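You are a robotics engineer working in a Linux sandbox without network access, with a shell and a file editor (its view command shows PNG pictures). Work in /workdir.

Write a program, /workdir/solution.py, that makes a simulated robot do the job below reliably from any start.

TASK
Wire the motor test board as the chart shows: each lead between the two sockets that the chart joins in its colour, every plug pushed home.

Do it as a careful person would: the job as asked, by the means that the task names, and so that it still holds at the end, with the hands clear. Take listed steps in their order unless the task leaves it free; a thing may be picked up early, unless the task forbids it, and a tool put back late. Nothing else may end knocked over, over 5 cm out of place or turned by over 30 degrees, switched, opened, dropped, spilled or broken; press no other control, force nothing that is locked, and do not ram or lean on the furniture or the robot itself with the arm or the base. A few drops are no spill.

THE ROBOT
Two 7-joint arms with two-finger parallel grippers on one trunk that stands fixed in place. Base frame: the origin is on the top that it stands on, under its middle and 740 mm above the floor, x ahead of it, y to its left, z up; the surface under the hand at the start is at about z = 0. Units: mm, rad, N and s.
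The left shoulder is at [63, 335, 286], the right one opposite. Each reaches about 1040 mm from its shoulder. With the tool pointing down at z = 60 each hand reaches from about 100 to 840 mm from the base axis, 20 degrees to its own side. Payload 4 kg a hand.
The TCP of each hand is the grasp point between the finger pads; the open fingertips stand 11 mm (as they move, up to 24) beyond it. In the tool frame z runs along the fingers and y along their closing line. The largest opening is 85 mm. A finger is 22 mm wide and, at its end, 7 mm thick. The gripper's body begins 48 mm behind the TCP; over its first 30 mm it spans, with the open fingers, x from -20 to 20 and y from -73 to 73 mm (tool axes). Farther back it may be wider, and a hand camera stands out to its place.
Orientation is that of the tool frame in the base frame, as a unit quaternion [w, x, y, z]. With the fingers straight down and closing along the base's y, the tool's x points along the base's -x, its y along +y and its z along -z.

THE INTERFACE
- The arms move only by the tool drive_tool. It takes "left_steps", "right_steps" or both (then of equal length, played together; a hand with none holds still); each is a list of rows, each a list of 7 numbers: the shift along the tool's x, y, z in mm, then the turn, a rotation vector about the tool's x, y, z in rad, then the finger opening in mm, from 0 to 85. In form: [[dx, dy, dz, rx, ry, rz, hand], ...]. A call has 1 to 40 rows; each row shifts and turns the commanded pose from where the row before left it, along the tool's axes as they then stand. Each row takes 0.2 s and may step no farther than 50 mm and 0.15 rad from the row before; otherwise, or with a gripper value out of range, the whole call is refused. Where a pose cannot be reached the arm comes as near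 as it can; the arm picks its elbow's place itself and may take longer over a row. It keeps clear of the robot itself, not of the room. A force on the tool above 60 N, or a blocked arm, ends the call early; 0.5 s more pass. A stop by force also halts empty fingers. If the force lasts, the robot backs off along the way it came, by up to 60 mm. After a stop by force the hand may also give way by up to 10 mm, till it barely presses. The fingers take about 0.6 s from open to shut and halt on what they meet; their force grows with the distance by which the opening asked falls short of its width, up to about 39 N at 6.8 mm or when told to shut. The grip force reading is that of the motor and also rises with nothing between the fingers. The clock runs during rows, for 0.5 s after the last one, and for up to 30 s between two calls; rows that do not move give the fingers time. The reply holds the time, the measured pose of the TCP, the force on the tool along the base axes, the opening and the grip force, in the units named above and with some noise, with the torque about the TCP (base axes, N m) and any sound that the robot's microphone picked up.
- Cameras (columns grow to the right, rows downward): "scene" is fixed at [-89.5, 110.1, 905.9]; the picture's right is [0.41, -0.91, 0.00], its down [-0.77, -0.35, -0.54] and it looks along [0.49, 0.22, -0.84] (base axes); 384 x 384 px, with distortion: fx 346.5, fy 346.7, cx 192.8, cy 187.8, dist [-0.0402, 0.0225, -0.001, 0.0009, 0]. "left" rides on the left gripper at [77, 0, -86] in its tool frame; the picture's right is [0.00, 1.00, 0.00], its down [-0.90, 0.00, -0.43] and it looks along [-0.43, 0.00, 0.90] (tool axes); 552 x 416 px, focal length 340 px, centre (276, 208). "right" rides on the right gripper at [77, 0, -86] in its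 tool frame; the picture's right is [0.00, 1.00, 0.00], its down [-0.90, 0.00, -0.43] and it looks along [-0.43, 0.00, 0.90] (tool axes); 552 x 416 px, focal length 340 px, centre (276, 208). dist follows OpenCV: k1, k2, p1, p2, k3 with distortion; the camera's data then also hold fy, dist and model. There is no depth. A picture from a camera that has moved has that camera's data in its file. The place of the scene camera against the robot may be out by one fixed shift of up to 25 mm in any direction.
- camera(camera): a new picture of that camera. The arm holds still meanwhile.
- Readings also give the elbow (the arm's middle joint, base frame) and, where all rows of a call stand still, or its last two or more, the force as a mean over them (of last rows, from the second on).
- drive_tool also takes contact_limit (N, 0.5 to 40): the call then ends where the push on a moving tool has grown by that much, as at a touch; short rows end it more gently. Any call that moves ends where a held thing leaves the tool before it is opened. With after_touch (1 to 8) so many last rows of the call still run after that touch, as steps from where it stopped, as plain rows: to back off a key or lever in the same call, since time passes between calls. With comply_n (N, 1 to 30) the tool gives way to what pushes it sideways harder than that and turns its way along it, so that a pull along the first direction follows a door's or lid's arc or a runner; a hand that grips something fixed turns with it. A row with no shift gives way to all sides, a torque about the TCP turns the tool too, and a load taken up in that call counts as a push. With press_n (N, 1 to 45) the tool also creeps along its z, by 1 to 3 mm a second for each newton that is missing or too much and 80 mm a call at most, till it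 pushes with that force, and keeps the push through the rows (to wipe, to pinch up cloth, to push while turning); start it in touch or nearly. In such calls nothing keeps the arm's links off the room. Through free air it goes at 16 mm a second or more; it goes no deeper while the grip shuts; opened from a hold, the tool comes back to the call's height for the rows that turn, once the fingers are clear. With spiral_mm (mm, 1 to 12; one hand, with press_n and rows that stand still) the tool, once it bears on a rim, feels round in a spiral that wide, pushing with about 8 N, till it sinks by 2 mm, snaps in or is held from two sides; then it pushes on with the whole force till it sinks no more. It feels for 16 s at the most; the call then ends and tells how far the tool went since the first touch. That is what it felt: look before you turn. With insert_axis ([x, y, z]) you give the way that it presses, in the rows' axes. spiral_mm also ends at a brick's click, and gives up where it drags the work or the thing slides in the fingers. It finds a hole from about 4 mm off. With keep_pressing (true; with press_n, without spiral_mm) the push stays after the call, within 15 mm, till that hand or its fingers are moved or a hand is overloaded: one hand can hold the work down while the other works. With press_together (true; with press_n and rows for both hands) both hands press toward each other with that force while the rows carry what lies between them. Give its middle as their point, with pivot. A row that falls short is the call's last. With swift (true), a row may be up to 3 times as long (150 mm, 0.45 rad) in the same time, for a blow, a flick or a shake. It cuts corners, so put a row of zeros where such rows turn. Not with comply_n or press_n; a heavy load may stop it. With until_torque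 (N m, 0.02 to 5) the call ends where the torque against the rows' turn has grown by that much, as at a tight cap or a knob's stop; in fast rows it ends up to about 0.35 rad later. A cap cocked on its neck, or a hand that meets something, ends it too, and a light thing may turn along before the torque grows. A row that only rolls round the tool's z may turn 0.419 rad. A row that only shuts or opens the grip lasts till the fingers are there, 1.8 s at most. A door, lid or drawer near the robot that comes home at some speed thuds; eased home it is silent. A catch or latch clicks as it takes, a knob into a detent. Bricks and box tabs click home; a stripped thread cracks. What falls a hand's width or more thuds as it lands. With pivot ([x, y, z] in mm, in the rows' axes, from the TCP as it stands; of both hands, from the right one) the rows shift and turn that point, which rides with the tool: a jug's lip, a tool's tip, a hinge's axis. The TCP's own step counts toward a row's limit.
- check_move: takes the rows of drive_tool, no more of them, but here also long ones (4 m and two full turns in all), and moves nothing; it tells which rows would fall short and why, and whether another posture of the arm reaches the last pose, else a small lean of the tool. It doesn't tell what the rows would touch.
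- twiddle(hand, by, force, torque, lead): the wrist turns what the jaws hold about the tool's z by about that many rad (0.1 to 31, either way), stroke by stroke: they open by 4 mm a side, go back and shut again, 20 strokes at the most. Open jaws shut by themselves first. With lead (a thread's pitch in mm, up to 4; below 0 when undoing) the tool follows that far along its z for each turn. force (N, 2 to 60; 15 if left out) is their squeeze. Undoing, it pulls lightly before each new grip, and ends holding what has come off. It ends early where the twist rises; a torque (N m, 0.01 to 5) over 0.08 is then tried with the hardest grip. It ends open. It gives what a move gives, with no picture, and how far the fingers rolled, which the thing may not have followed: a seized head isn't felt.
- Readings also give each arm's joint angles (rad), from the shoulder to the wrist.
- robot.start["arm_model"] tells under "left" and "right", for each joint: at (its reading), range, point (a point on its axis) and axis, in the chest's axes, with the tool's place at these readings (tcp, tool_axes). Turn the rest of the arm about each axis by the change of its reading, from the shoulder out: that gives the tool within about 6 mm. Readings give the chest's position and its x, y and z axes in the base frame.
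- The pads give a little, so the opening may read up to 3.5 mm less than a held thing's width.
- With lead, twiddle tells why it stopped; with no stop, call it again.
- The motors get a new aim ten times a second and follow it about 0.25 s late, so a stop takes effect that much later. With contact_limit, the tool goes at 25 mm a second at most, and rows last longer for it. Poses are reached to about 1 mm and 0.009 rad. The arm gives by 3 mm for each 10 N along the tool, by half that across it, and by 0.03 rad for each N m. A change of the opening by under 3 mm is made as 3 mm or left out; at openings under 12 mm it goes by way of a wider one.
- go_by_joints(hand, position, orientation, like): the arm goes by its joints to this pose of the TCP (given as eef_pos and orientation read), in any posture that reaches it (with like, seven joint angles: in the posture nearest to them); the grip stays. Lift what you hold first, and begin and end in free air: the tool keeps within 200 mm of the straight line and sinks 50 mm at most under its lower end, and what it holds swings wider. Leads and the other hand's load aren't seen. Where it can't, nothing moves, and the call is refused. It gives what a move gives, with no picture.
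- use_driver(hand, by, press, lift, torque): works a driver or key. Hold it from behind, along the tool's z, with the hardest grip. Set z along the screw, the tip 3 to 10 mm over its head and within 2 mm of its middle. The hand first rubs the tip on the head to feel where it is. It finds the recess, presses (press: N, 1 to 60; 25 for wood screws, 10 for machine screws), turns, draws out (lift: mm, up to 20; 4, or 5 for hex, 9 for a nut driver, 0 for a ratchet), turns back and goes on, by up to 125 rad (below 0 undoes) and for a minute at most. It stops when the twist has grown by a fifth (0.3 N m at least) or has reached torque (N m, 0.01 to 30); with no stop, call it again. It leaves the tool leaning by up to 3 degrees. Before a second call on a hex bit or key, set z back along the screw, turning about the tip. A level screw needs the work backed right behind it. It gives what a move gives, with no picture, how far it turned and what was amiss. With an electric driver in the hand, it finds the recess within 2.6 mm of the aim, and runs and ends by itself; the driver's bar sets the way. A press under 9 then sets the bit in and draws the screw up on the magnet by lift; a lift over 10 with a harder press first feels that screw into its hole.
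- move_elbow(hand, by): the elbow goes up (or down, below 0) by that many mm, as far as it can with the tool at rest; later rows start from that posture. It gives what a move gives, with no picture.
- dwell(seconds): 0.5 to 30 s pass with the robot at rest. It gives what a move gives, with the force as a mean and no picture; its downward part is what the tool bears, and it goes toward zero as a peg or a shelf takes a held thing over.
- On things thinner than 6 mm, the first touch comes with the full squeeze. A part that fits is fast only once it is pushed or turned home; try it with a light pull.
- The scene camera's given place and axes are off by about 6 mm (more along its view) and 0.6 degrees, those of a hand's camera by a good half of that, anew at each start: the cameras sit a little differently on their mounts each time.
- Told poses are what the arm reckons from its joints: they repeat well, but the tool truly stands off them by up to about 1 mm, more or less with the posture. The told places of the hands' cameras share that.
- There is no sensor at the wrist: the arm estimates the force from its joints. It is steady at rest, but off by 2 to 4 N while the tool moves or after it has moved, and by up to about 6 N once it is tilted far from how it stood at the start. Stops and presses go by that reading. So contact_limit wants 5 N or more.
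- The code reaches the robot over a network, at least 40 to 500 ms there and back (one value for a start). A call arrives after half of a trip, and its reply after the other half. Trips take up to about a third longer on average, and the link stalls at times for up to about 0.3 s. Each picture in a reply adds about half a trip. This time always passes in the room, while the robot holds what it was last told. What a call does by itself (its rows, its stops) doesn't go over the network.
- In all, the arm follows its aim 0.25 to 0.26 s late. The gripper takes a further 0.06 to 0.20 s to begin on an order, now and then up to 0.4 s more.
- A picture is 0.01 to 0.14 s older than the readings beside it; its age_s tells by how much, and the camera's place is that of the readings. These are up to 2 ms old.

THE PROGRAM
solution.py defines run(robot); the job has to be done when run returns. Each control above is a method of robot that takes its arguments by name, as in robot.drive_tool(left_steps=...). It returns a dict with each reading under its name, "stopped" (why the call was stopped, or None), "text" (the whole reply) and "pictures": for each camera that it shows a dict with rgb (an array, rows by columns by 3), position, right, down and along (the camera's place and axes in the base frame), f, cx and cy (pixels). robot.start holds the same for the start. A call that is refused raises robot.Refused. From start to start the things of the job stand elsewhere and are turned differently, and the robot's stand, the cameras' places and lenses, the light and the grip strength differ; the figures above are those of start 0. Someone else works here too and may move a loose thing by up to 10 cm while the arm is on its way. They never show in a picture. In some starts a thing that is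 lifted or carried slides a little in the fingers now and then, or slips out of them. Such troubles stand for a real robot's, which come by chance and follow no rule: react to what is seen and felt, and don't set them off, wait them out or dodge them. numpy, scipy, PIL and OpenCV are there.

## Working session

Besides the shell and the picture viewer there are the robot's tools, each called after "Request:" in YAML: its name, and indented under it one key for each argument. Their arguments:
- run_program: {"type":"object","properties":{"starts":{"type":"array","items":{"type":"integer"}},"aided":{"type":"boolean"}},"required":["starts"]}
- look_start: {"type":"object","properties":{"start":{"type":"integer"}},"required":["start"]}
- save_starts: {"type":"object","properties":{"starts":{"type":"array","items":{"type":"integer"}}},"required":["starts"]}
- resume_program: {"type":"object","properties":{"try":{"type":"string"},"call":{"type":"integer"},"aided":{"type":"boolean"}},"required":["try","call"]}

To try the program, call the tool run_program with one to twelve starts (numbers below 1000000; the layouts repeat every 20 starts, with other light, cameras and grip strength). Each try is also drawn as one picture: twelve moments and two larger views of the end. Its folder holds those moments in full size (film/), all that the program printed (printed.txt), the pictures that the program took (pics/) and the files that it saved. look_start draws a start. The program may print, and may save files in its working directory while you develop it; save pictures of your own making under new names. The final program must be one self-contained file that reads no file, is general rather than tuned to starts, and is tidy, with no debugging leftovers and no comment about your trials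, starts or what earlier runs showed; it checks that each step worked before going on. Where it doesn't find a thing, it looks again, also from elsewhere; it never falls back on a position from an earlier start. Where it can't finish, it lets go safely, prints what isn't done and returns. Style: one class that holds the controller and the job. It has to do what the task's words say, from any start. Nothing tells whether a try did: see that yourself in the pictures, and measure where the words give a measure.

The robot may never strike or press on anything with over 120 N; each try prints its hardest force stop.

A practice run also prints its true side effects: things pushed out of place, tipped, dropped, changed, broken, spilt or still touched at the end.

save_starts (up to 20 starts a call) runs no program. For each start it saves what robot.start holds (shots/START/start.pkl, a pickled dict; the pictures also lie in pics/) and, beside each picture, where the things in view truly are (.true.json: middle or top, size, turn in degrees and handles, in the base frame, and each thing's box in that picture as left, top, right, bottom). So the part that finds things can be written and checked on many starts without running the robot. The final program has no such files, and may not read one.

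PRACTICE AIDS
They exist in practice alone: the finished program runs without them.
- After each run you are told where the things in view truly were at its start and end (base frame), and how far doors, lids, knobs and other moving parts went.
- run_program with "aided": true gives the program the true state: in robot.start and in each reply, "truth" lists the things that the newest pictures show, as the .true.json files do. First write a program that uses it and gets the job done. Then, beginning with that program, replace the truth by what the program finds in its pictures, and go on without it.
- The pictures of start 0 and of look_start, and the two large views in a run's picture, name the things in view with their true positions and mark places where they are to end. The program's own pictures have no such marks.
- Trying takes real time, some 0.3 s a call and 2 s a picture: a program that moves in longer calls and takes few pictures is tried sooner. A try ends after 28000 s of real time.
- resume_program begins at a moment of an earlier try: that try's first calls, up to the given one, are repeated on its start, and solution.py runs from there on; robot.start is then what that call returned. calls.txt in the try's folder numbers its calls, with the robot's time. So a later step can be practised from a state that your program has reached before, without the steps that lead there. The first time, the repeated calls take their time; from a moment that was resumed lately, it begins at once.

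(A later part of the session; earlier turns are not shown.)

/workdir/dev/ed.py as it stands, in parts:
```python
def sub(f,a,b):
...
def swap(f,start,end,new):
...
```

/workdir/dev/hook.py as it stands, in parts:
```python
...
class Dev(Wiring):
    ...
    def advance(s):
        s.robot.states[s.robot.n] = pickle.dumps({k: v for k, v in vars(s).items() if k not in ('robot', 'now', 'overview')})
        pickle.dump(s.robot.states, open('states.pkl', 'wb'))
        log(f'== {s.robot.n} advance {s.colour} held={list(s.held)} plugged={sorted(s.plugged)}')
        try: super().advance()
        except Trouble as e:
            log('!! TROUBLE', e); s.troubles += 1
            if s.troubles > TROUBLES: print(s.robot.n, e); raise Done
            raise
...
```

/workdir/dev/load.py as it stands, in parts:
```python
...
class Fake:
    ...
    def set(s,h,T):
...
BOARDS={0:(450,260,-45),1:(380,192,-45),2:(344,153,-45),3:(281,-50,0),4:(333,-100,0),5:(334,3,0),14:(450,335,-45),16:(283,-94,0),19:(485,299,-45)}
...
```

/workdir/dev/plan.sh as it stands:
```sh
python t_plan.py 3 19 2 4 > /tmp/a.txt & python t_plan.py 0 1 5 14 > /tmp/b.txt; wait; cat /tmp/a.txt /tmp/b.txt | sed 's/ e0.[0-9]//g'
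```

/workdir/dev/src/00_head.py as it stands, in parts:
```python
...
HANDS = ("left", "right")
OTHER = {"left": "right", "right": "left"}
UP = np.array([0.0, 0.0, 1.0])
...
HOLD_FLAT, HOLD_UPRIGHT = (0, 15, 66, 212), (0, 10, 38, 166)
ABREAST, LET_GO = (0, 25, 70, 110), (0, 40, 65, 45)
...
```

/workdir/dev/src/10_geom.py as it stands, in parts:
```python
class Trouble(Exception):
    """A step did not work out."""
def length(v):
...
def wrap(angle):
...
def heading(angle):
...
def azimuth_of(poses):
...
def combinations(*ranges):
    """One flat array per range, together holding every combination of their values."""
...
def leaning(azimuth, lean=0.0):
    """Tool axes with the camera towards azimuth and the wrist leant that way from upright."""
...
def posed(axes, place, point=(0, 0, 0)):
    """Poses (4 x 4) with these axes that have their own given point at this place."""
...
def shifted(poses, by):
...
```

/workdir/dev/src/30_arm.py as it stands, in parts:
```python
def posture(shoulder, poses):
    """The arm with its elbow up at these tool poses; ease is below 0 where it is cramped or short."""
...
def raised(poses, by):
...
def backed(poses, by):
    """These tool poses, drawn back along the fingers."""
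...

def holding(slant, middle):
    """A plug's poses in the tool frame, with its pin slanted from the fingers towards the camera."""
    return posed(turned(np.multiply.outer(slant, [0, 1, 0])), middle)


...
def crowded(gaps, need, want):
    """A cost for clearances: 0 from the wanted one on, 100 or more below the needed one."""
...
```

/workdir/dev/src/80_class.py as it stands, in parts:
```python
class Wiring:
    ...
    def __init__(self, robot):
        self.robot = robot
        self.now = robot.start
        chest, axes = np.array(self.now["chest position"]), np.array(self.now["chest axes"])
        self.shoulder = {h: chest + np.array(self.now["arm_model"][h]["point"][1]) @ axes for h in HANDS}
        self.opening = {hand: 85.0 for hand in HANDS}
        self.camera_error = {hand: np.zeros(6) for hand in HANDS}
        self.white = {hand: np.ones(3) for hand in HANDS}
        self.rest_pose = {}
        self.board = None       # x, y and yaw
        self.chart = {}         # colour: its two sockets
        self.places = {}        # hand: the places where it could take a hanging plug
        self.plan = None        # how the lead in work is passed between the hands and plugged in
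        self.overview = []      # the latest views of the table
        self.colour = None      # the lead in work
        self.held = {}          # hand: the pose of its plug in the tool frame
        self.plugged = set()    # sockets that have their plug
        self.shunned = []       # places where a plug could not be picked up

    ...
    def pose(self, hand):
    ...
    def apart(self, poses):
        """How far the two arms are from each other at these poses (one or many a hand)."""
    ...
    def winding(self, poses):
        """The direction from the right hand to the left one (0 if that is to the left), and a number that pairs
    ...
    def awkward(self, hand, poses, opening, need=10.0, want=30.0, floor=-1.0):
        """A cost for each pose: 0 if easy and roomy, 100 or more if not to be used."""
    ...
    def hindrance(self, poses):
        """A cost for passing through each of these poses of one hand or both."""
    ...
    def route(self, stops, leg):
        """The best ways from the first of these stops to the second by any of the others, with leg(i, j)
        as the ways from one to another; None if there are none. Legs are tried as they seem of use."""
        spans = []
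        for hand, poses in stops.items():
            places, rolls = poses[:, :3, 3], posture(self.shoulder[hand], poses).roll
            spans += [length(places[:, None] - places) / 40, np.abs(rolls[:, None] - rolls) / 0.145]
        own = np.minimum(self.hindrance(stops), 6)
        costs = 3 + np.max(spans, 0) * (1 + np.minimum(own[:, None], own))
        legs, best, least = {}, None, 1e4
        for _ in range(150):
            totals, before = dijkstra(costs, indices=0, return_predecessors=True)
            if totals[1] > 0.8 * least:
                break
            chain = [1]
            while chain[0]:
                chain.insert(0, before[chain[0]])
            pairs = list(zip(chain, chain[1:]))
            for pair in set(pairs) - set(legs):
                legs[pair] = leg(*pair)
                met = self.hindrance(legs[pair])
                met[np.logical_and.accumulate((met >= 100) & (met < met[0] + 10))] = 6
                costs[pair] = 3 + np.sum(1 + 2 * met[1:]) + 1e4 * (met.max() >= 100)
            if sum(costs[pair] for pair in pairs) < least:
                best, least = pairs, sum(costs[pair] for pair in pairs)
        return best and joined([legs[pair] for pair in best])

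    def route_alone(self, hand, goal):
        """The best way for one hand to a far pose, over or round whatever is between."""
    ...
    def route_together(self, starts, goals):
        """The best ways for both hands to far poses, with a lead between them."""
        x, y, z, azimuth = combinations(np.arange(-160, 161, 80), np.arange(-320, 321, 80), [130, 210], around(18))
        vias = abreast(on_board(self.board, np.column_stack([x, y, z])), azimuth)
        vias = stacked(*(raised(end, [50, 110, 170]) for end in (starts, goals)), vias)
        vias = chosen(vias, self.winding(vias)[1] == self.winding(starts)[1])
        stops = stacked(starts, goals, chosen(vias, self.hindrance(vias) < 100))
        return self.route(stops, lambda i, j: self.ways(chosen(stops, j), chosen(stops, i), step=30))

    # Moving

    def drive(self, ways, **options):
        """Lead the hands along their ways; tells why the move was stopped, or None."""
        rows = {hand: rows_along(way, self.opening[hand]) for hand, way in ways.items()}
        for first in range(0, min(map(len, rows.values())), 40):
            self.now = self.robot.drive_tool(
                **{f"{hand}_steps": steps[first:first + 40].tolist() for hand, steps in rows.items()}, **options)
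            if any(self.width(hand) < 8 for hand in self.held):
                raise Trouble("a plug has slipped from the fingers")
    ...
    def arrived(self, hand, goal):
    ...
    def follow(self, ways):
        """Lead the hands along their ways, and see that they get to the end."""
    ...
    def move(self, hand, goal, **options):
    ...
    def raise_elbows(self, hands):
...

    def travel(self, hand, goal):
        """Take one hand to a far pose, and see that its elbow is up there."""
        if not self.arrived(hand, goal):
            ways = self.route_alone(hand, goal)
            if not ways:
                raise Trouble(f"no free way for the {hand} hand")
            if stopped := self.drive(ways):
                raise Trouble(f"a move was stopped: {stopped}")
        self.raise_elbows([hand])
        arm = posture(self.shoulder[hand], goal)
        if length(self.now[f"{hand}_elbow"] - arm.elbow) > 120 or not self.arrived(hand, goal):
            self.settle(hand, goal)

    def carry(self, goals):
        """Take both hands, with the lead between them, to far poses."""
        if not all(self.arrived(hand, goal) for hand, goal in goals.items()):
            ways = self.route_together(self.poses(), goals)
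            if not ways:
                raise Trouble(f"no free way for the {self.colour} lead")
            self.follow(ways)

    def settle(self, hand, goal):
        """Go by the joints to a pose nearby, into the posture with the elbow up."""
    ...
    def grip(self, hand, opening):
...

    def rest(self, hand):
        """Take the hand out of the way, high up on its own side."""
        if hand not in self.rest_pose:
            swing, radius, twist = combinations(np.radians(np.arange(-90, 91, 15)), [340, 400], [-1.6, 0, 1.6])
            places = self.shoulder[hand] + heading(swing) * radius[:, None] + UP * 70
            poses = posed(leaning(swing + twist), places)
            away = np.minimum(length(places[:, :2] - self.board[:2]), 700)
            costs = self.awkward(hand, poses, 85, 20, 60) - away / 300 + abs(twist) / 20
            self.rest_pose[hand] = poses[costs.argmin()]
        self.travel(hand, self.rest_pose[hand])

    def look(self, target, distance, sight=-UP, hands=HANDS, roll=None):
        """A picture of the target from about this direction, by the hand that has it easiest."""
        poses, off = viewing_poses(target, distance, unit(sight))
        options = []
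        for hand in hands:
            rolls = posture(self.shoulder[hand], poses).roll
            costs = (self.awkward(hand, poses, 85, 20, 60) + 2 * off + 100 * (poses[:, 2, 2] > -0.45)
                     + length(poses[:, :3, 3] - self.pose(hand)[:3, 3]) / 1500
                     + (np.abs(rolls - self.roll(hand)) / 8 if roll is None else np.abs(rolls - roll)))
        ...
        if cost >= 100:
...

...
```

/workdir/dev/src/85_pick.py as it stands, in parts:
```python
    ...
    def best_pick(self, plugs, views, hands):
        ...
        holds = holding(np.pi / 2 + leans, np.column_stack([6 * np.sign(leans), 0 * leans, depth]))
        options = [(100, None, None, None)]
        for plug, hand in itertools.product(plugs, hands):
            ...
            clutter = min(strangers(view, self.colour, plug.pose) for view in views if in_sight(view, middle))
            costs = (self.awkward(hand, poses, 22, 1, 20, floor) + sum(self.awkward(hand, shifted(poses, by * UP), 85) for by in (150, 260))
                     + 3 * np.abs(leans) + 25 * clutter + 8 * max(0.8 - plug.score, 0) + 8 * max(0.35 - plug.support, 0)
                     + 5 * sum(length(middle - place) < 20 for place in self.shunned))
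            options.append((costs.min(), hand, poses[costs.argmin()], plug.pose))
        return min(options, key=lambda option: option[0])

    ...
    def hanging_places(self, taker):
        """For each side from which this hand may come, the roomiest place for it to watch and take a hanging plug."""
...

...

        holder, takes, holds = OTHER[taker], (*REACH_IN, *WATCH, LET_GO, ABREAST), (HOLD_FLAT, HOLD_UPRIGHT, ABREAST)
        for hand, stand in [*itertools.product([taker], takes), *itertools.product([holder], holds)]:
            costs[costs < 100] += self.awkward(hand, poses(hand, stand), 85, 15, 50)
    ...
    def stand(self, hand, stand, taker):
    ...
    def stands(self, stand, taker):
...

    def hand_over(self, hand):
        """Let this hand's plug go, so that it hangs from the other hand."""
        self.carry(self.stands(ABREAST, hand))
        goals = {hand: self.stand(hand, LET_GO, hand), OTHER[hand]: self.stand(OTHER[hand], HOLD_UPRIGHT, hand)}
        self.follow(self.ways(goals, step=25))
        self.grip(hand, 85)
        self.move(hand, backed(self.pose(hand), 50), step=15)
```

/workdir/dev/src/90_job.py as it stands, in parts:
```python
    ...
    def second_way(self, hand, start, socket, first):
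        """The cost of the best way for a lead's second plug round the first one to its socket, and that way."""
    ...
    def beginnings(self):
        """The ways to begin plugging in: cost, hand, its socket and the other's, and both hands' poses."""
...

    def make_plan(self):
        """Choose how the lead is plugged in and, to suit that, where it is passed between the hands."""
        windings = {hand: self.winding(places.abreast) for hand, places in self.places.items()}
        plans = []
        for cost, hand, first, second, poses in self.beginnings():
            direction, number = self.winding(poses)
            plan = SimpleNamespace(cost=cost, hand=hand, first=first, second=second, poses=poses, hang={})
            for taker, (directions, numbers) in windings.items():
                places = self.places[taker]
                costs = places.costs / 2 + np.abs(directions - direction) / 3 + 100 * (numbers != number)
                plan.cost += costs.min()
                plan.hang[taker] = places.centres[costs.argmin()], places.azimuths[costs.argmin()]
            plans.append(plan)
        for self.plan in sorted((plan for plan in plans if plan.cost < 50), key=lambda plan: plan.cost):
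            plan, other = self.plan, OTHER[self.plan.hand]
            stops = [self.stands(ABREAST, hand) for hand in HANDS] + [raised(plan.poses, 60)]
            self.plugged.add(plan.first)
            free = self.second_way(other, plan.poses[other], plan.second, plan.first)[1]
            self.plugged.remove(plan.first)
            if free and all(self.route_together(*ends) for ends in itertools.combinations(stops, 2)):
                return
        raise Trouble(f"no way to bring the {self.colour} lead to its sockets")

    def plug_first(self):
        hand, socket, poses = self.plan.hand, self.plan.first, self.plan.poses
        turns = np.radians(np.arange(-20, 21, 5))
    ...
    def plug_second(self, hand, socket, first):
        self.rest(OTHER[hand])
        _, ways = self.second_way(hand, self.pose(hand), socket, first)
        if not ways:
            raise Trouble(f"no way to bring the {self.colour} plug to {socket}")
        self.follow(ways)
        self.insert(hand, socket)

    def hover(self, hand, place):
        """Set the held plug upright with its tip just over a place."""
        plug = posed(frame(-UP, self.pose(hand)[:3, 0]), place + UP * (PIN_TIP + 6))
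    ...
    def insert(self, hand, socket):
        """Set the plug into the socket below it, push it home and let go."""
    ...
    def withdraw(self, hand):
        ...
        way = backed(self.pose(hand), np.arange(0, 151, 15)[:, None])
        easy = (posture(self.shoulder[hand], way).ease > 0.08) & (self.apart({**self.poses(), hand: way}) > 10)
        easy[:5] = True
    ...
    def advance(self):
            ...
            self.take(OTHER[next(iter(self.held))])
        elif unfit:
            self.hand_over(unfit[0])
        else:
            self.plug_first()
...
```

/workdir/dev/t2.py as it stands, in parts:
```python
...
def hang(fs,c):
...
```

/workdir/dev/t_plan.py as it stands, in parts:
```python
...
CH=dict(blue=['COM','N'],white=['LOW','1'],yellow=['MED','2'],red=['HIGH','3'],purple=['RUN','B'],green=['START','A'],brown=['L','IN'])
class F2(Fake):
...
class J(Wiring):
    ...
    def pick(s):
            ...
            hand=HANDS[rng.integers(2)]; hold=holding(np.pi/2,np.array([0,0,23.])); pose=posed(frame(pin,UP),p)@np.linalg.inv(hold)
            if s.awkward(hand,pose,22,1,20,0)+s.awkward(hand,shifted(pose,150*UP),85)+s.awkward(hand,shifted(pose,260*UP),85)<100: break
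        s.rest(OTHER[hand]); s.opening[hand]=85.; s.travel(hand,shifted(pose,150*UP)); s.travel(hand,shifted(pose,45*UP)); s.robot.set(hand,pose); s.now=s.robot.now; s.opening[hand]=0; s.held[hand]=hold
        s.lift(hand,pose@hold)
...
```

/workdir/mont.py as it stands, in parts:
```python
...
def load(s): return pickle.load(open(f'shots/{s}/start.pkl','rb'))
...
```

```bash
cd /workdir/dev; export OMP_NUM_THREADS=1 OPENBLAS_NUM_THREADS=1; cat > t_cls.py <<'E'
from t_plan import *
n=int(sys.argv[1]); r=F2(n); j=J(r); r.job=j; j.board=np.array(BOARDS[n],float)*[1,1,np.pi/180]; j.chart=CH
j.places={h:j.hanging_places(h) for h in HANDS}
for h,p in j.places.items():
    d,num=j.winding(p.abreast); print(h,' '.join(f'{np.degrees(a):.0f}:{b:.0f}:{c:.0f}' for a,b,c in sorted(zip(d,num,p.costs)) if c<100))
for c in ('red','yellow'):
    j.colour=c; best={}
    for cost,hand,first,second,poses in j.beginnings():
        d,num=j.winding(poses); k=(hand,first,int(num))
        if cost<best.get(k,(100,))[0]: best[k]=(round(cost,1),round(np.degrees(d)),round(np.degrees(wrap(azimuth_of(poses[hand])-j.board[2]))))
    print(c,best); j.plugged|=set(CH[c])
E
python t_cls.py 16 & python t_cls.py 3 > /tmp/b.txt; wait; cat /tmp/b.txt; python - <<'E'
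from load import *
for n in range(20):
    for f in glob.glob(f'/workdir/shots/{n}/pics/*.true.json'):
        t=[t for t in json.load(open(f))['things'] if 'board' in t['name']]
        if t: print(n,t[0]['name'],t[0].get('centre'),t[0].get('turn'),end=' | '); break
E
```

```text
left -90:-1:2 -75:-1:1 -60:-1:1 -45:-1:1 -30:0:1 -15:0:0 0:0:1 15:0:2 30:0:5
right -30:0:4 -15:0:2 -0:0:1 15:0:1 30:0:1 45:10:1 60:10:1 75:10:1 90:10:3
red {('left', 'HIGH', 10): (np.float64(3.4), 128, 160), ('left', '3', -1): (np.float64(5.5), -45, 50), ('left', '3', 0): (np.float64(5.8), 28, 60), ('right', 'HIGH', -1): (np.float64(3.1), -64, 150), ('right', '3', 10): (np.float64(4.9), 61, 0), ('right', '3', -1): (np.float64(4.1), -95, 120), ('right', '3', 0): (np.float64(4.7), -26, -60)}
yellow {('left', 'MED', 10): (np.float64(4.3), 43, 160), ('left', '2', -1): (np.float64(4.6), -125, 20), ('left', '2', 10): (np.float64(4.4), 154, -90), ('right', 'MED', -1): (np.float64(2.9), -95, 150), ('right', '2', 10): (np.float64(5.4), 16, -50)}
left -90:-1:2 -75:-1:1 -60:-1:1 -45:-1:1 -30:0:0 -15:0:0 0:0:0 15:0:1 30:0:5 60:10:4
right -60:-1:6 -30:0:4 -15:0:2 -0:0:1 15:0:1 30:0:1 45:10:1 60:10:1 75:10:1 90:10:3
red {('left', 'HIGH', 10): (np.float64(3.3), 126, 160), ('left', '3', -1): (np.float64(4.9), -38, 30), ('right', 'HIGH', -1): (np.float64(2.8), -91, 150), ('right', '3', 10): (np.float64(4.4), 71, 10), ('right', '3', 0): (np.float64(4.0), -26, -60)}
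yellow {('left', 'MED', 10): (np.float64(4.0), 43, 160), ('left', '2', -1): (np.float64(5.0), -100, 20), ('left', '2', 10): (np.float64(4.4), 127, -90), ('right', 'MED', -1): (np.float64(2.9), -120, 150), ('right', '2', 10): (np.float64(5.4), 18, -50)}
```

```bash
cd /workdir/dev; export OMP_NUM_THREADS=1 OPENBLAS_NUM_THREADS=1; python - <<'E'
from ed import *
swap('src/80_class.py',"    def travel(","    def carry(",'''    def travel(self, hand, goal):
        """Take one hand to a far pose, and see that its elbow is up there."""
        other = OTHER[hand]
        if not self.arrived(hand, goal):
            if other not in self.held and self.board is not None and self.apart({hand: goal, other: self.pose(other)}) < 30:
                self.rest(other, goal)
            ways = self.route_alone(hand, goal)
            if not ways:
                raise Trouble(f"no free way for the {hand} hand")
            if stopped := self.drive(ways):
                raise Trouble(f"a move was stopped: {stopped}")
        self.raise_elbows([hand])
        arm = posture(self.shoulder[hand], goal)
        if length(self.now[f"{hand}_elbow"] - arm.elbow) > 120 or not self.arrived(hand, goal):
            self.settle(hand, goal)

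''')
swap('src/80_class.py',"    def rest(","    def look(",'''    def rest(self, hand, *coming):
        """Take the hand out of the way of the other one, and of the poses that it is going to."""
        swing, radius, twist = combinations(np.radians(np.arange(-120, 121, 15)), [340, 400], [-1.6, 0, 1.6])
        places = self.shoulder[hand] + heading(swing) * radius[:, None] + UP * 70
        poses = posed(leaning(swing + twist), places)
        others = np.array([self.pose(OTHER[hand]), *coming])
        gaps = self.apart({hand: poses[:, None], OTHER[hand]: others}).min(1)
        costs = (self.awkward(hand, poses, 85, 20, 60) + 3 * crowded(gaps, 35, 200) + np.abs(twist) / 20
                 - np.minimum(length(places[:, :2] - self.board[:2]), 600) / 300
                 + length(places - self.pose(hand)[:3, 3]) / 2000)
        if costs.min() >= 90:
            raise Trouble(f"no room for the {hand} hand")
        self.travel(hand, poses[costs.argmin()])

''')
sub('src/80_class.py',"        self.rest_pose = {}\n","")
sub('src/80_class.py',"self.rest(OTHER[hand])","self.rest(OTHER[hand], pose)")
sub('src/85_pick.py',"self.rest(OTHER[hand])","self.rest(OTHER[hand], pose)")
sub('t_plan.py',"s.rest(OTHER[hand])","s.rest(OTHER[hand],pose)")
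sub('src/90_job.py','''        self.rest(OTHER[hand])
        _, ways = self.second_way(hand, self.pose(hand), socket, first)
        if not ways:
            raise Trouble(f"no way to bring the {self.colour} plug to {socket}")
''','''        _, ways = self.second_way(hand, self.pose(hand), socket, first)
        if not ways:
            raise Trouble(f"no way to bring the {self.colour} plug to {socket}")
        self.rest(OTHER[hand], *ways[hand][::-3])
''')
swap('src/85_pick.py',"    def hand_over(",None,'''    def hand_over(self, hand):
        """Let this hand's plug go, so that it hangs from the other hand."""
        taker = hand if self.winding(self.stands(ABREAST, hand))[1] == self.winding(self.poses())[1] else OTHER[hand]
        self.carry(self.stands(ABREAST, taker))
        self.follow(self.ways({hand: self.stand(hand, LET_GO, taker),
                               OTHER[hand]: self.stand(OTHER[hand], HOLD_UPRIGHT, taker)}, step=25))
        self.grip(hand, 85)
        self.move(hand, backed(self.pose(hand), 50), step=15)
''')
sub('src/85_pick.py',"[*itertools.product([taker], takes), *itertools.product([holder], holds)]","[*itertools.product([taker], takes), *itertools.product([holder], holds), (taker, HOLD_UPRIGHT), (holder, LET_GO)]")
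swap('src/90_job.py',"    def make_plan(","    def plug_first(",'''    def make_plan(self):
        """Choose how the lead is plugged in and, to suit that, where each hand takes its hanging plug."""
        windings = {hand: self.winding(places.abreast) for hand, places in self.places.items()}
        plans = []
        for cost, hand, first, second, poses in self.beginnings():
            direction, number = self.winding(poses)
            plan = SimpleNamespace(cost=cost, hand=hand, first=first, second=second, poses=poses, hang={}, last=[])
            for taker, (directions, numbers) in windings.items():
                places = self.places[taker]
                costs = places.costs / 2 + np.abs(directions - direction) / 3 + 3 * (numbers != number)
                plan.cost += costs.min()
                plan.hang[taker] = places.centres[costs.argmin()], places.azimuths[costs.argmin()]
                plan.last += [taker] * int(numbers[costs.argmin()] == number)
            plans.append(plan)
        for self.plan in sorted((plan for plan in plans if plan.cost < 50 and plan.last), key=lambda plan: plan.cost):
            plan, other = self.plan, OTHER[self.plan.hand]
            stops = [self.stands(ABREAST, taker) for taker in plan.last] + [raised(plan.poses, 60)]
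            self.plugged.add(plan.first)
            free = self.second_way(other, plan.poses[other], plan.second, plan.first)[1]
            self.plugged.remove(plan.first)
            if free and all(self.route_together(*ends) for ends in itertools.combinations(stops, 2)):
                return
        raise Trouble(f"no way to bring the {self.colour} lead to its sockets")

''')
sub('src/90_job.py','''        elif unfit:
            self.hand_over(unfit[0])
''','''        elif unfit or list(self.held)[-1] not in self.plan.last:
            self.hand_over((unfit or self.plan.last)[0])
''')
sub('src/80_class.py',"        legs, best, least = {}, None, 1e4\n        for _ in range(150):","        legs, best, least = {}, None, 1e4\n        for _ in range(150 * (own[1] < 100)):")
sub('src/80_class.py',"        own = np.minimum(self.hindrance(stops), 6)\n        costs = 3 + np.max(spans, 0) * (1 + np.minimum(own[:, None], own))","        own = self.hindrance(stops)\n        costs = 3 + np.max(spans, 0) * (1 + np.minimum(own[:, None], own).clip(0, 6))")
E
python -c "
import pickle;s=pickle.load(open('/workdir/shots/3/start.pkl','rb'));print(s['arm_model']['left']['range'],s['arm_model']['right']['range'])"
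WHY=1 python t_plan.py 16 2 4 > /tmp/a.txt & WHY=1 python t_plan.py 1 0 19 > /tmp/b.txt; wait; cat /tmp/a.txt /tmp/b.txt
```

```text
[[-3.05433, 3.05433], [-2.19911, 2.19911], [-3.05433, 3.05433], [0.03491, 2.53073], [-3.05433, 3.05433], [-2.04204, 2.04204], [-3.05433, 3.05433]] [[-3.05433, 3.05433], [-2.19911, 2.19911], [-3.05433, 3.05433], [0.03491, 2.53073], [-3.05433, 3.05433], [-2.04204, 2.04204], [-3.05433, 3.05433]]
16: 8s
  red r:3 az-60 l:HIGH az-130 c5.8 rows273 ease0.10 3s/2
  yellow TROUBLE no room for the right hand rest<pick c8.2 rows0 ease9.00 2s/1
  purple l:B az70 r:RUN az-70 c5.1 rows282 ease0.09 9s/7
  white r:1 az-40 l:LOW az70 c2.8 rows261 ease0.05 13s/10
  green l:A az70 r:START az-50 c3.2 rows277 ease0.18 13s/10
  blue l:N az50 r:COM az40 c3.2 rows219 ease0.13 12s/7
  brown r:IN az-30 l:L az10 c4.1 rows213 ease0.19 14s/9
2: 8s
stops 60 hind [148.23   0.  ] legs 223
   right [ 267.65   94.62  188.22 -106.17 -628.06  355.7 ] az [-170. -120.] roll [-1.29  0.  ] ease [0.51 0.48] room [-11.62 104.03]
  red r:HIGH az-125 NONE223 TROUBLE no free way for the right hand travel<rest<plug_second c5.6 rows178 ease0.07 4s/2
stops 63 hind [0. 0.] legs 189
   right [ 376.3     3.9   348.9  -136.17 -680.02  355.7 ] az [ 180. -120.] roll [-2.32  0.  ] ease [0.42 0.45] room [126.98  88.5 ]
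  yellow NONE189 TROUBLE no free way for the right hand travel<rest<pick c5.1 rows0 ease9.00 6s/5
stops 63 hind [0. 0.] legs 189
   right [ 376.3     3.9   348.9  -106.17 -628.06  355.7 ] az [ 180. -120.] roll [-2.32  0.  ] ease [0.42 0.48] room [126.98 104.03]
  purple NONE189 TROUBLE no free way for the right hand travel<rest<pick c4.7 rows0 ease9.00 7s/5
stops 63 hind [0. 0.] legs 189
   right [ 376.3     3.9   348.9  -106.17 -628.06  355.7 ] az [ 180. -120.] roll [-2.32  0.  ] ease [0.42 0.48] room [126.98 104.03]
  white NONE189 TROUBLE no free way for the right hand travel<rest<pick c3.2 rows0 ease9.00 8s/6
stops 63 hind [0. 0.] legs 189
   right [ 376.3     3.9   348.9  -106.17 -628.06  355.7 ] az [ 180. -120.] roll [-2.32  0.  ] ease [0.42 0.48] room [126.98 104.03]
  green NONE189 TROUBLE no free way for the right hand travel<rest<pick c3.1 rows0 ease9.00 9s/7
stops 63 hind [0. 0.] legs 189
   right [ 376.3     3.9   348.9  -106.17 -628.06  355.7 ] az [ 180. -120.] roll [-2.32  0.  ] ease [0.42 0.48] room [126.98 104.03]
  blue NONE189 TROUBLE no free way for the right hand travel<rest<pick c3.0 rows0 ease9.00 10s/6
stops 63 hind [0. 0.] legs 189
   right [ 376.3     3.9   348.9  -106.17 -628.06  355.7 ] az [ 180. -120.] roll [-2.32  0.  ] ease [0.42 0.48] room [126.98 104.03]
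  brown NONE189 TROUBLE no free way for the right hand travel<rest<pick c2.8 rows0 ease9.00 12s/8
4: 9s
  red l:HIGH az-180 r:3 az90 c7.2 rows308 ease-0.04 5s/3
  yellow l:MED az-180 r:2 az-60 c7.6 rows409 ease0.07 8s/6
  purple l:B az70 r:RUN az-80 c4.0 rows247 ease0.23 11s/8
  white r:1 az-50 l:LOW az70 c2.6 rows261 ease0.16 14s/11
  green l:A az70 r:START az-50 c2.9 rows227 ease0.19 12s/9
  blue r:N az-70 l:COM az50 c3.1 rows215 ease0.25 15s/9
  brown r:IN az-30 l:L az50 c4.0 rows274 ease0.18 20s/14
1: 7s
stops 64 hind [2.07 0.  ] legs 221
   right [ 303.65  133.62  188.22 -106.27 -627.96  355.9 ] az [-170. -120.] roll [-1.41  0.  ] ease [0.52 0.48] room [ 11.51 102.05]
  red r:HIGH az-125 NONE221 TROUBLE no free way for the right hand travel<rest<plug_second c6.7 rows362 ease0.14 5s/3
stops 68 hind [1.45 0.  ] legs 236
   right [ 386.76  134.74  188.22 -106.27 -627.96  355.9 ] az [ -80. -120.] roll [1.6 0. ] ease [0.44 0.48] room [ 72.88 102.05]
  yellow r:2 az-35 NONE236 TROUBLE no free way for the right hand travel<rest<plug_second c4.9 rows208 ease0.08 9s/7
stops 63 hind [0. 0.] legs 184
   right [ 376.4     3.1   348.2  -106.27 -627.96  355.9 ] az [ 179.89 -120.  ] roll [-2.32  0.  ] ease [0.42 0.48] room [124.11 102.05]
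  purple NONE184 TROUBLE no free way for the right hand travel<rest<pick c4.7 rows0 ease9.00 6s/4
stops 63 hind [0. 0.] legs 184
   right [ 376.4     3.1   348.2  -106.27 -627.96  355.9 ] az [ 179.89 -120.  ] roll [-2.32  0.  ] ease [0.42 0.48] room [124.11 102.05]
  white NONE184 TROUBLE no free way for the right hand travel<rest<pick c3.1 rows0 ease9.00 8s/6
  green l:A az100 r:START az-35 c2.9 rows239 ease0.18 12s/8
stops 69 hind [0.39 0.  ] legs 236
   right [ 353.53    2.51  188.22 -106.27 -627.96  355.9 ] az [ -80. -120.] roll [1.27 0.  ] ease [0.41 0.48] room [ 45.22 102.05]
  blue NONE236 TROUBLE no free way for the right hand travel<rest<pick c3.1 rows0 ease9.00 9s/6
stops 63 hind [0. 0.] legs 184
   right [ 376.4     3.1   348.2  -106.27 -627.96  355.9 ] az [ 179.89 -120.  ] roll [-2.32  0.  ] ease [0.42 0.48] room [124.11 102.05]
  brown NONE184 TROUBLE no free way for the right hand travel<rest<pick c2.8 rows0 ease9.00 12s/8
0: 8s
stops 62 hind [0. 0.] legs 186
   right [ 374.1    42.1   317.6  -106.07 -627.76  355.9 ] az [ 180. -120.] roll [-2.26  0.  ] ease [0.42 0.48] room [151.98  85.64]
  red NONE186 TROUBLE no free way for the right hand travel<rest<pick c5.3 rows0 ease9.00 3s/2
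stops 62 hind [0. 0.] legs 186
   right [ 374.1    42.1   317.6  -106.07 -627.76  355.9 ] az [ 180. -120.] roll [-2.26  0.  ] ease [0.42 0.48] room [151.98  85.64]
  yellow NONE186 TROUBLE no free way for the right hand travel<rest<pick c4.3 rows0 ease9.00 6s/5
stops 71 hind [0.93 0.  ] legs 214
   right [ 385.97  120.62  188.22 -106.07 -627.76  355.9 ] az [ -70. -120.] roll [1.44 0.  ] ease [0.58 0.48] room [ 87.32 103.47]
  purple r:B az-25 NONE214 TROUBLE no free way for the right hand travel<rest<plug_second c4.5 rows221 ease0.24 11s/7
stops 70 hind [1.45 0.  ] legs 214
   right [ 432.02  177.99  188.22 -106.07 -627.76  355.9 ] az [ -80. -120.] roll [1.7 0. ] ease [0.52 0.48] room [ 78.16 103.47]
  white r:1 az-35 NONE214 TROUBLE no free way for the right hand travel<rest<plug_second c2.7 rows203 ease0.24 13s/9
stops 65 hind [0. 0.] legs 186
   right [ 374.1    42.1   317.6  -106.07 -627.76  355.9 ] az [ 180. -120.] roll [-2.26  0.  ] ease [0.42 0.48] room [151.98 103.47]
  green NONE186 TROUBLE no free way for the right hand travel<rest<pick c2.5 rows0 ease9.00 9s/6
stops 71 hind [1.45 0.  ] legs 220
   right [ 471.61  269.11  188.22 -106.07 -627.76  355.9 ] az [-110. -120.] roll [2.62 0.  ] ease [0.29 0.48] room [ 82.99 103.47]
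  blue r:N az-65 NONE220 TROUBLE no free way for the right hand travel<rest<plug_second c3.9 rows223 ease0.15 17s/12
stops 71 hind [1.45 0.  ] legs 216
   right [ 426.67  264.99  188.22 -106.07 -627.76  355.9 ] az [ -90. -120.] roll [2.1 0. ] ease [0.42 0.48] room [ 92.05 103.47]
  brown r:IN az-45 NONE216 TROUBLE no free way for the right hand travel<rest<plug_second c2.8 rows209 ease0.17 19s/12
19: 9s
stops 64 hind [0. 0.] legs 188
   right [ 376.      1.3   283.8  -106.2  -628.25  355.8 ] az [ 179.89 -120.  ] roll [-2.32  0.  ] ease [0.56 0.48] room [143.16  82.56]
  red NONE188 TROUBLE no free way for the right hand travel<rest<pick c4.7 rows0 ease9.00 4s/3
stops 68 hind [1.45 0.  ] legs 212
   right [ 459.85  241.74  188.22 -106.2  -628.25  355.8 ] az [-100. -120.] roll [2.26 0.  ] ease [0.34 0.48] room [ 79.85 100.39]
  yellow r:2 az-55 NONE212 TROUBLE no free way for the right hand travel<rest<plug_second c4.1 rows210 ease0.22 10s/8
stops 64 hind [0. 0.] legs 188
   right [ 376.      1.3   283.8  -106.2  -628.25  355.8 ] az [ 179.89 -120.  ] roll [-2.32  0.  ] ease [0.56 0.48] room [143.16 100.39]
  purple NONE188 TROUBLE no free way for the right hand travel<rest<pick c4.3 rows0 ease9.00 7s/4
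stops 64 hind [0. 0.] legs 188
   right [ 376.      1.3   283.8  -106.2  -628.25  355.8 ] az [ 179.89 -120.  ] roll [-2.32  0.  ] ease [0.56 0.48] room [143.16 100.39]
  white NONE188 TROUBLE no free way for the right hand travel<rest<pick c2.6 rows0 ease9.00 9s/7
  green l:A az105 r:START az-35 c2.4 rows240 ease0.22 12s/8
stops 67 hind [1.45 0.  ] legs 223
   right [ 506.61  308.11  188.22 -106.2  -628.25  355.8 ] az [-110. -120.] roll [2.67 0.  ] ease [0.26 0.48] room [ 82.99 100.39]
  blue r:N az-65 NONE223 TROUBLE no free way for the right hand travel<rest<plug_second c4.8 rows244 ease0.02 18s/13
stops 64 hind [0. 0.] legs 188
   right [ 376.      1.3   283.8  -106.2  -628.25  355.8 ] az [ 179.89 -120.  ] roll [-2.32  0.  ] ease [0.56 0.48] room [143.16 100.39]
  brown NONE188 TROUBLE no free way for the right hand travel<rest<pick c2.8 rows0 ease9.00 13s/8
```

```bash
cd /workdir/dev; export OMP_NUM_THREADS=1 OPENBLAS_NUM_THREADS=1; python - <<'E'
from ed import *
swap('src/80_class.py',"    def rest(","    def look(",'''    def rest(self, hand, *coming):
        """Take the hand out of the way of the other one, and of the poses that it is going to."""
        cost, pose = self.resting_pose(hand, self.pose(OTHER[hand]), *coming)
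        if cost >= 100:
            raise Trouble(f"no room for the {hand} hand")
        self.travel(hand, pose)

''')
sub('src/80_class.py',"    # Moving\n",'''    def resting_pose(self, hand, *others):
        """The cost of the hand's best pose high up and clear of these poses of the other one, and that pose."""
        swing, radius, height, twist = combinations(np.radians(np.arange(-90, 91, 15)), [340, 400], [70, 160], [-1.6, 0, 1.6])
        places = self.shoulder[hand] + heading(swing) * radius[:, None] + np.outer(height, UP)
        poses = posed(leaning(swing + twist), places)
        gaps = self.apart({hand: poses[:, None], OTHER[hand]: np.array(others)}).min(1)
        costs = (self.awkward(hand, poses, 85, 20, 60) + 3 * crowded(gaps, 35, 200) + np.abs(twist) / 20
                 + np.maximum(600 - length(places[:, :2] - self.board[:2]), 0) / 300
                 + length(places - self.pose(hand)[:3, 3]) / 2000)
        return costs.min(), poses[costs.argmin()]

    # Moving
''')
sub('src/85_pick.py',"            options.append((costs.min(), hand, poses[costs.argmin()], plug.pose))","""            pose = poses[costs.argmin()]
            options.append((costs.min() + self.resting_pose(OTHER[hand], pose)[0] / 3, hand, pose, plug.pose))""")
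sub('src/85_pick.py',"options = [(100, None, None, None)]","options = [(33, None, None, None)]")
sub('t_plan.py',"260*UP),85)<100","260*UP),85)+s.resting_pose(OTHER[hand],pose)[0]<100")
sub('src/90_job.py',"easy = (posture(self.shoulder[hand], way).ease > 0.08) & (self.apart({**self.poses(), hand: way}) > 10)","easy = self.awkward(hand, way, 19) + crowded(self.apart({**self.poses(), hand: way}), 10, 30) < 1")
E
WHY=1 python t_plan.py 16 2 4 5 > /tmp/a.txt & WHY=1 python t_plan.py 1 0 19 14 > /tmp/b.txt; wait; cat /tmp/a.txt /tmp/b.txt | cut -c1-170
```

```text
16: 8s
  red r:3 az-60 l:HIGH az-130 c5.8 rows265 ease0.10 4s/2
  yellow TROUBLE no room for the right hand rest<pick c8.2 rows0 ease9.00 2s/1
  purple l:B az70 r:RUN az-70 c5.1 rows282 ease0.09 10s/8
  white r:1 az-40 l:LOW az70 c2.8 rows261 ease0.05 14s/11
  green l:A az70 r:START az-50 c3.2 rows277 ease0.18 16s/12
  blue l:N az50 r:COM az40 c3.2 rows221 ease0.01 14s/9
  brown r:IN az-30 l:L az10 c4.1 rows213 ease0.09 16s/10
2: 8s
  red r:HIGH az-125 l:3 az115 c5.6 rows220 ease0.07 3s/1
  yellow r:2 az-35 l:MED az115 c5.1 rows295 ease0.16 11s/9
  purple TROUBLE no room for the right hand rest<travel<pick c4.7 rows8 ease0.19 5s/3
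  white r:1 az-25 l:LOW az65 c3.2 rows215 ease0.11 11s/8
  green l:A az85 r:START az-35 c3.1 rows249 ease0.18 15s/11
  blue l:N az135 r:COM az-15 c3.0 rows246 ease0.24 13s/8
  brown r:IN az-25 l:L az125 c2.8 rows252 ease0.24 16s/10
4: 9s
  red l:HIGH az-180 r:3 az90 c7.2 rows305 ease-0.04 5s/3
  yellow l:MED az-180 r:2 az-60 c7.6 rows407 ease0.07 8s/6
  purple l:B az70 r:RUN az-80 c4.0 rows247 ease0.23 10s/7
  white r:1 az-50 l:LOW az70 c2.6 rows261 ease0.16 13s/9
  green l:A az70 r:START az-50 c2.9 rows227 ease0.19 11s/8
  blue r:N az-70 l:COM az50 c3.1 rows215 ease0.25 13s/8
  brown r:IN az-30 l:L az50 c4.0 rows274 ease0.18 18s/12
5: 9s
  red r:3 az-80 l:HIGH az-120 c5.2 rows263 ease0.14 3s/1
  yellow l:MED az-180 r:2 az-70 c6.0 rows243 ease0.02 6s/3
  purple l:B az70 r:RUN az-80 c3.9 rows223 ease0.24 9s/6
  white r:1 az-70 l:LOW az80 c2.0 rows220 ease0.13 9s/7
  green l:A az80 r:START az-40 c2.6 rows289 ease0.12 14s/10
  blue r:N az-70 l:COM az50 c2.9 rows313 ease0.03 15s/11
  brown l:L az20 r:IN az-60 c3.6 rows201 ease0.04 14s/8
1: 8s
  red r:HIGH az-125 l:3 az115 c6.7 rows404 ease0.14 4s/2
  yellow r:2 az-35 l:MED az115 c4.9 rows270 ease0.08 8s/6
  purple r:B az-25 l:RUN az-95 c4.7 rows235 ease0.19 9s/5
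  white TROUBLE no room for the right hand rest<travel<pick c3.1 rows0 ease9.00 7s/5
  green l:A az100 r:START az-35 c2.9 rows238 ease0.18 13s/9
  blue l:N az135 r:COM az-15 c3.1 rows315 ease0.09 18s/13
  brown r:IN az-25 l:L az125 c2.8 rows271 ease0.18 17s/11
0: 9s
  red r:HIGH az-125 l:3 az115 c5.3 rows243 ease0.01 5s/2
  yellow r:2 az-45 l:MED az125 c4.3 rows266 ease0.07 9s/6
  purple r:B az-25 l:RUN az-95 c4.5 rows307 ease0.19 9s/6
  white r:1 az-35 l:LOW az85 c2.7 rows253 ease0.07 11s/8
  green l:A az105 r:START az-35 c2.5 rows256 ease0.18 14s/10
  blue r:N az-65 l:COM az95 c3.9 rows279 ease0.06 15s/10
  brown r:IN az-45 l:L az105 c2.8 rows240 ease0.17 16s/9
19: 8s
  red r:3 az-65 l:HIGH az165 c4.7 rows270 ease0.16 5s/2
  yellow r:2 az-55 l:MED az125 c4.1 rows250 ease0.22 8s/6
  purple r:B az-35 l:RUN az-95 c4.3 rows248 ease0.22 7s/4
  white r:1 az-45 l:LOW az105 c2.6 rows249 ease0.16 10s/7
  green l:A az105 r:START az-35 c2.4 rows262 ease0.17 10s/7
  blue r:N az-65 l:COM az105 c4.8 rows296 ease0.00 14s/9
  brown r:IN az-55 l:L az125 c2.8 rows231 ease0.05 15s/9
14: 7s
  red r:3 az-60 l:HIGH az165 c5.4 rows296 ease0.15 5s/3
  yellow r:2 az-55 l:MED az125 c4.4 rows259 ease0.01 7s/5
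  purple r:B az-25 l:RUN az-85 c4.9 rows246 ease0.07 7s/4
  white r:1 az-45 l:LOW az95 c2.8 rows279 ease0.07 12s/8
  green l:A az105 r:START az-35 c2.7 rows291 ease0.08 12s/8
  blue r:N az-65 l:COM az105 c5.2 rows320 ease0.02 12s/7
  brown r:IN az-55 l:L az125 c3.3 rows273 ease0.02 13s/8
```

```bash
cd /workdir/dev; export OMP_NUM_THREADS=1 OPENBLAS_NUM_THREADS=1; python - <<'E'
from ed import *
sub('src/85_pick.py',"self.resting_pose(OTHER[hand], pose)[0] / 3","self.resting_pose(OTHER[hand], *above(pose))[0] / 3")
sub('src/85_pick.py',"self.rest(OTHER[hand], pose)","self.rest(OTHER[hand], *above(pose))")
sub('src/85_pick.py',"sum(self.awkward(hand, shifted(poses, by * UP), 85) for by in (150, 260))","self.awkward(hand, above(poses)[1:], 85).sum(0)")
sub('src/30_arm.py',"def holding(",'''def above(poses):
    """These poses, and those on the way up from them."""
    return np.array([shifted(poses, height * UP) for height in (0, 150, 260)])


def holding(''')
sub('t_plan.py',"s.resting_pose(OTHER[hand],pose)[0]","s.resting_pose(OTHER[hand],*above(pose))[0]")
sub('t_plan.py',"s.rest(OTHER[hand],pose)","s.rest(OTHER[hand],*above(pose))")
sub('src/90_job.py','''        self.follow(ways)
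        self.insert(hand, socket)

    def hover''','''        self.follow(ways)
        self.insert(hand, socket)
        self.rest(hand)

    def hover''')
sub('hook.py',"if k not in ('robot', 'now', 'overview')})\n","if k not in ('robot', 'now', 'overview')})\n        s.robot.states['now', s.robot.n] = {k: v for k, v in s.now.items() if k != 'pictures'}\n")
E
WHY=1 N=4 python t_plan.py 16 2  > /tmp/a.txt & WHY=1 N=4 python t_plan.py 1 4 > /tmp/b.txt; wait; cat /tmp/a.txt /tmp/b.txt | cut -c1-170; ./build.sh dev 7 2
```

```text
16: 7s
  red r:3 az-60 l:HIGH az-130 c5.8 rows289 ease0.10 4s/2
stops 124 hind [5.51 0.  ] legs 267
   right [ 270.96  -43.95  137.34   64.6  -727.4   355.9 ] az [150. -90.] roll [-0.72  0.  ] ease [0.38 0.45] room [ 10.17 237.97]
  yellow r:MED az150 NONE267 TROUBLE no free way for the right hand travel<rest<plug_second c8.2 rows279 ease0.11 7s/6
  purple l:B az70 r:RUN az-70 c5.1 rows299 ease0.09 9s/6
  white r:1 az-40 l:LOW az70 c2.8 rows279 ease0.05 12s/9
2: 7s
  red r:HIGH az-125 l:3 az115 c5.6 rows247 ease0.00 3s/1
  yellow r:2 az-35 l:MED az115 c5.1 rows265 ease0.07 8s/6
  purple r:B az-15 l:RUN az-95 c4.7 rows357 ease0.18 11s/8
  white r:1 az-25 l:LOW az65 c3.2 rows236 ease0.14 9s/6
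1: 7s
  red r:HIGH az-125 l:3 az115 c6.7 rows421 ease0.14 4s/2
  yellow r:2 az-35 l:MED az115 c4.9 rows272 ease0.08 7s/5
  purple r:B az-25 l:RUN az-95 c4.7 rows272 ease0.19 8s/5
  white r:1 az-35 l:LOW az85 c3.1 rows261 ease0.18 10s/7
4: 8s
  red l:HIGH az-180 r:3 az90 c7.2 rows416 ease0.03 6s/4
  yellow l:MED az-180 r:2 az-60 c7.6 rows325 ease0.15 6s/4
  purple l:B az70 r:RUN az-80 c4.0 rows265 ease0.22 10s/7
  white r:1 az-50 l:LOW az70 c2.6 rows221 ease0.29 10s/6
1552 ../solution.py
```

Request:
run_program:
  starts: [3,0]
  aided: true

```text
start 3: the program ran to its end; ended at 753 s after 392 calls; force stops 0; side effects: white lead a is still touched; picture: runs/013_start3/film.png
truly, at the start (base frame, mm): blue lead middle [364.0, 127.0, 3.0]; blue plug middle [245.0, 132.0, 6.0], turned 88.0 degrees; blue plug middle [483.0, 123.0, 6.0], turned 88.0 degrees; brown lead middle [328.0, 202.0, 3.0]; brown plug middle [209.0, 203.0, 6.0], turned 90.0 degrees; brown plug middle [447.0, 203.0, 6.0], turned 90.0 degrees; white lead middle [374.0, -197.0, 3.0]; white plug middle [265.0, -244.0, 6.0], turned 113.0 degrees; white plug middle [482.0, -148.0, 6.0], turned 117.0 degrees; yellow lead middle [400.0, 184.0, 3.0]; yellow plug middle [281.0, 173.0, 6.0], turned 96.0 degrees; yellow plug middle [518.0, 197.0, 6.0], turned 96.0 degrees; red lead middle [250.0, -228.0, 7.0]; red plug middle [133.0, -221.0, 6.0], turned 95.0 degrees; red plug middle [360.0, -270.0, 7.0], turned 59.0 degrees; green lead middle [406.0, 260.0, 3.0]
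truly, at the end (base frame, mm): blue lead middle [364.0, 127.0, 3.0]; blue plug middle [245.0, 132.0, 6.0], turned 88.0 degrees; blue plug middle [483.0, 123.0, 6.0], turned 88.0 degrees; brown lead middle [328.0, 202.0, 3.0]; brown plug middle [209.0, 203.0, 6.0], turned 90.0 degrees; brown plug middle [447.0, 203.0, 6.0], turned 90.0 degrees; white lead middle [402.0, -38.0, 320.0]; white plug middle [401.0, -82.0, 352.0], turned 180.0 degrees; white plug middle [401.0, -38.0, 205.0], turned 179.0 degrees; yellow lead middle [281.0, -7.0, 78.0]; yellow plug middle [322.0, -30.0, 45.0], turned 49.0 degrees; yellow plug middle [252.0, -33.0, 41.0], turned -9.0 degrees; red lead middle [302.0, -27.0, 59.0]; red plug middle [322.0, -69.0, 41.0], turned 129.0 degrees; red plug middle [252.0, 2.0, 41.0], turned 31.0 degrees; green lead middle [406.0, 260.0, 3.0]
the red plug has shifted in the fingers; trying again
the white plug is not where it was seen; trying again
392 the fingers missed the hanging white plug
end t 752.6 wall 1019 calls 392 plugged 6

start 0: the program ran to its end; ended at 1098 s after 612 calls; force stops 0; side effects: none; picture: runs/013_start0/film.png
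truly, at the start (base frame, mm): blue lead middle [548.0, 418.0, 3.0]; blue plug middle [474.0, 512.0, 6.0], turned 39.0 degrees; blue plug middle [624.0, 327.0, 6.0], turned 41.0 degrees; brown lead middle [714.0, 374.0, 3.0]; brown plug middle [610.0, 433.0, 6.0], turned 61.0 degrees; brown plug middle [818.0, 316.0, 6.0], turned 61.0 degrees; white lead middle [358.0, 128.0, 3.0]; white plug middle [268.0, 205.0, 6.0], turned 50.0 degrees; white plug middle [449.0, 51.0, 6.0], turned 50.0 degrees; yellow lead middle [618.0, 318.0, 3.0]; yellow plug middle [563.0, 423.0, 6.0], turned 29.0 degrees; yellow plug middle [677.0, 215.0, 6.0], turned 30.0 degrees; red lead middle [369.0, 11.0, 3.0]; red plug middle [301.0, 109.0, 6.0], turned 35.0 degrees; red plug middle [438.0, -86.0, 6.0], turned 35.0 degrees; green lead middle [641.0, 504.0, 3.0]
truly, at the end (base frame, mm): blue lead middle [508.0, 311.0, 95.0]; blue plug middle [500.0, 356.0, 41.0], turned 158.0 degrees; blue plug middle [546.0, 302.0, 41.0], turned 139.0 degrees; brown lead middle [435.0, 378.0, 109.0]; brown plug middle [461.0, 394.0, 42.0], turned -19.0 degrees; brown plug middle [424.0, 357.0, 41.0], turned 7.0 degrees; white lead middle [466.0, 259.0, 98.0]; white plug middle [518.0, 274.0, 41.0], turned -51.0 degrees; white plug middle [413.0, 269.0, 41.0], turned 10.0 degrees; yellow lead middle [456.0, 244.0, 79.0]; yellow plug middle [438.0, 293.0, 41.0], turned -179.0 degrees; yellow plug middle [490.0, 246.0, 41.0], turned 159.0 degrees; red lead middle [469.0, 254.0, 64.0]; red plug middle [462.0, 318.0, 41.0], turned 167.0 degrees; green lead middle [389.0, 203.0, 107.0]; green plug middle [376.0, 232.0, 41.0], turned -30.0 degrees
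the yellow plug has shifted in the fingers; trying again
the purple plug has shifted in the fingers; trying again
end t 1098.0 wall 1582 calls 612 plugged 14
```

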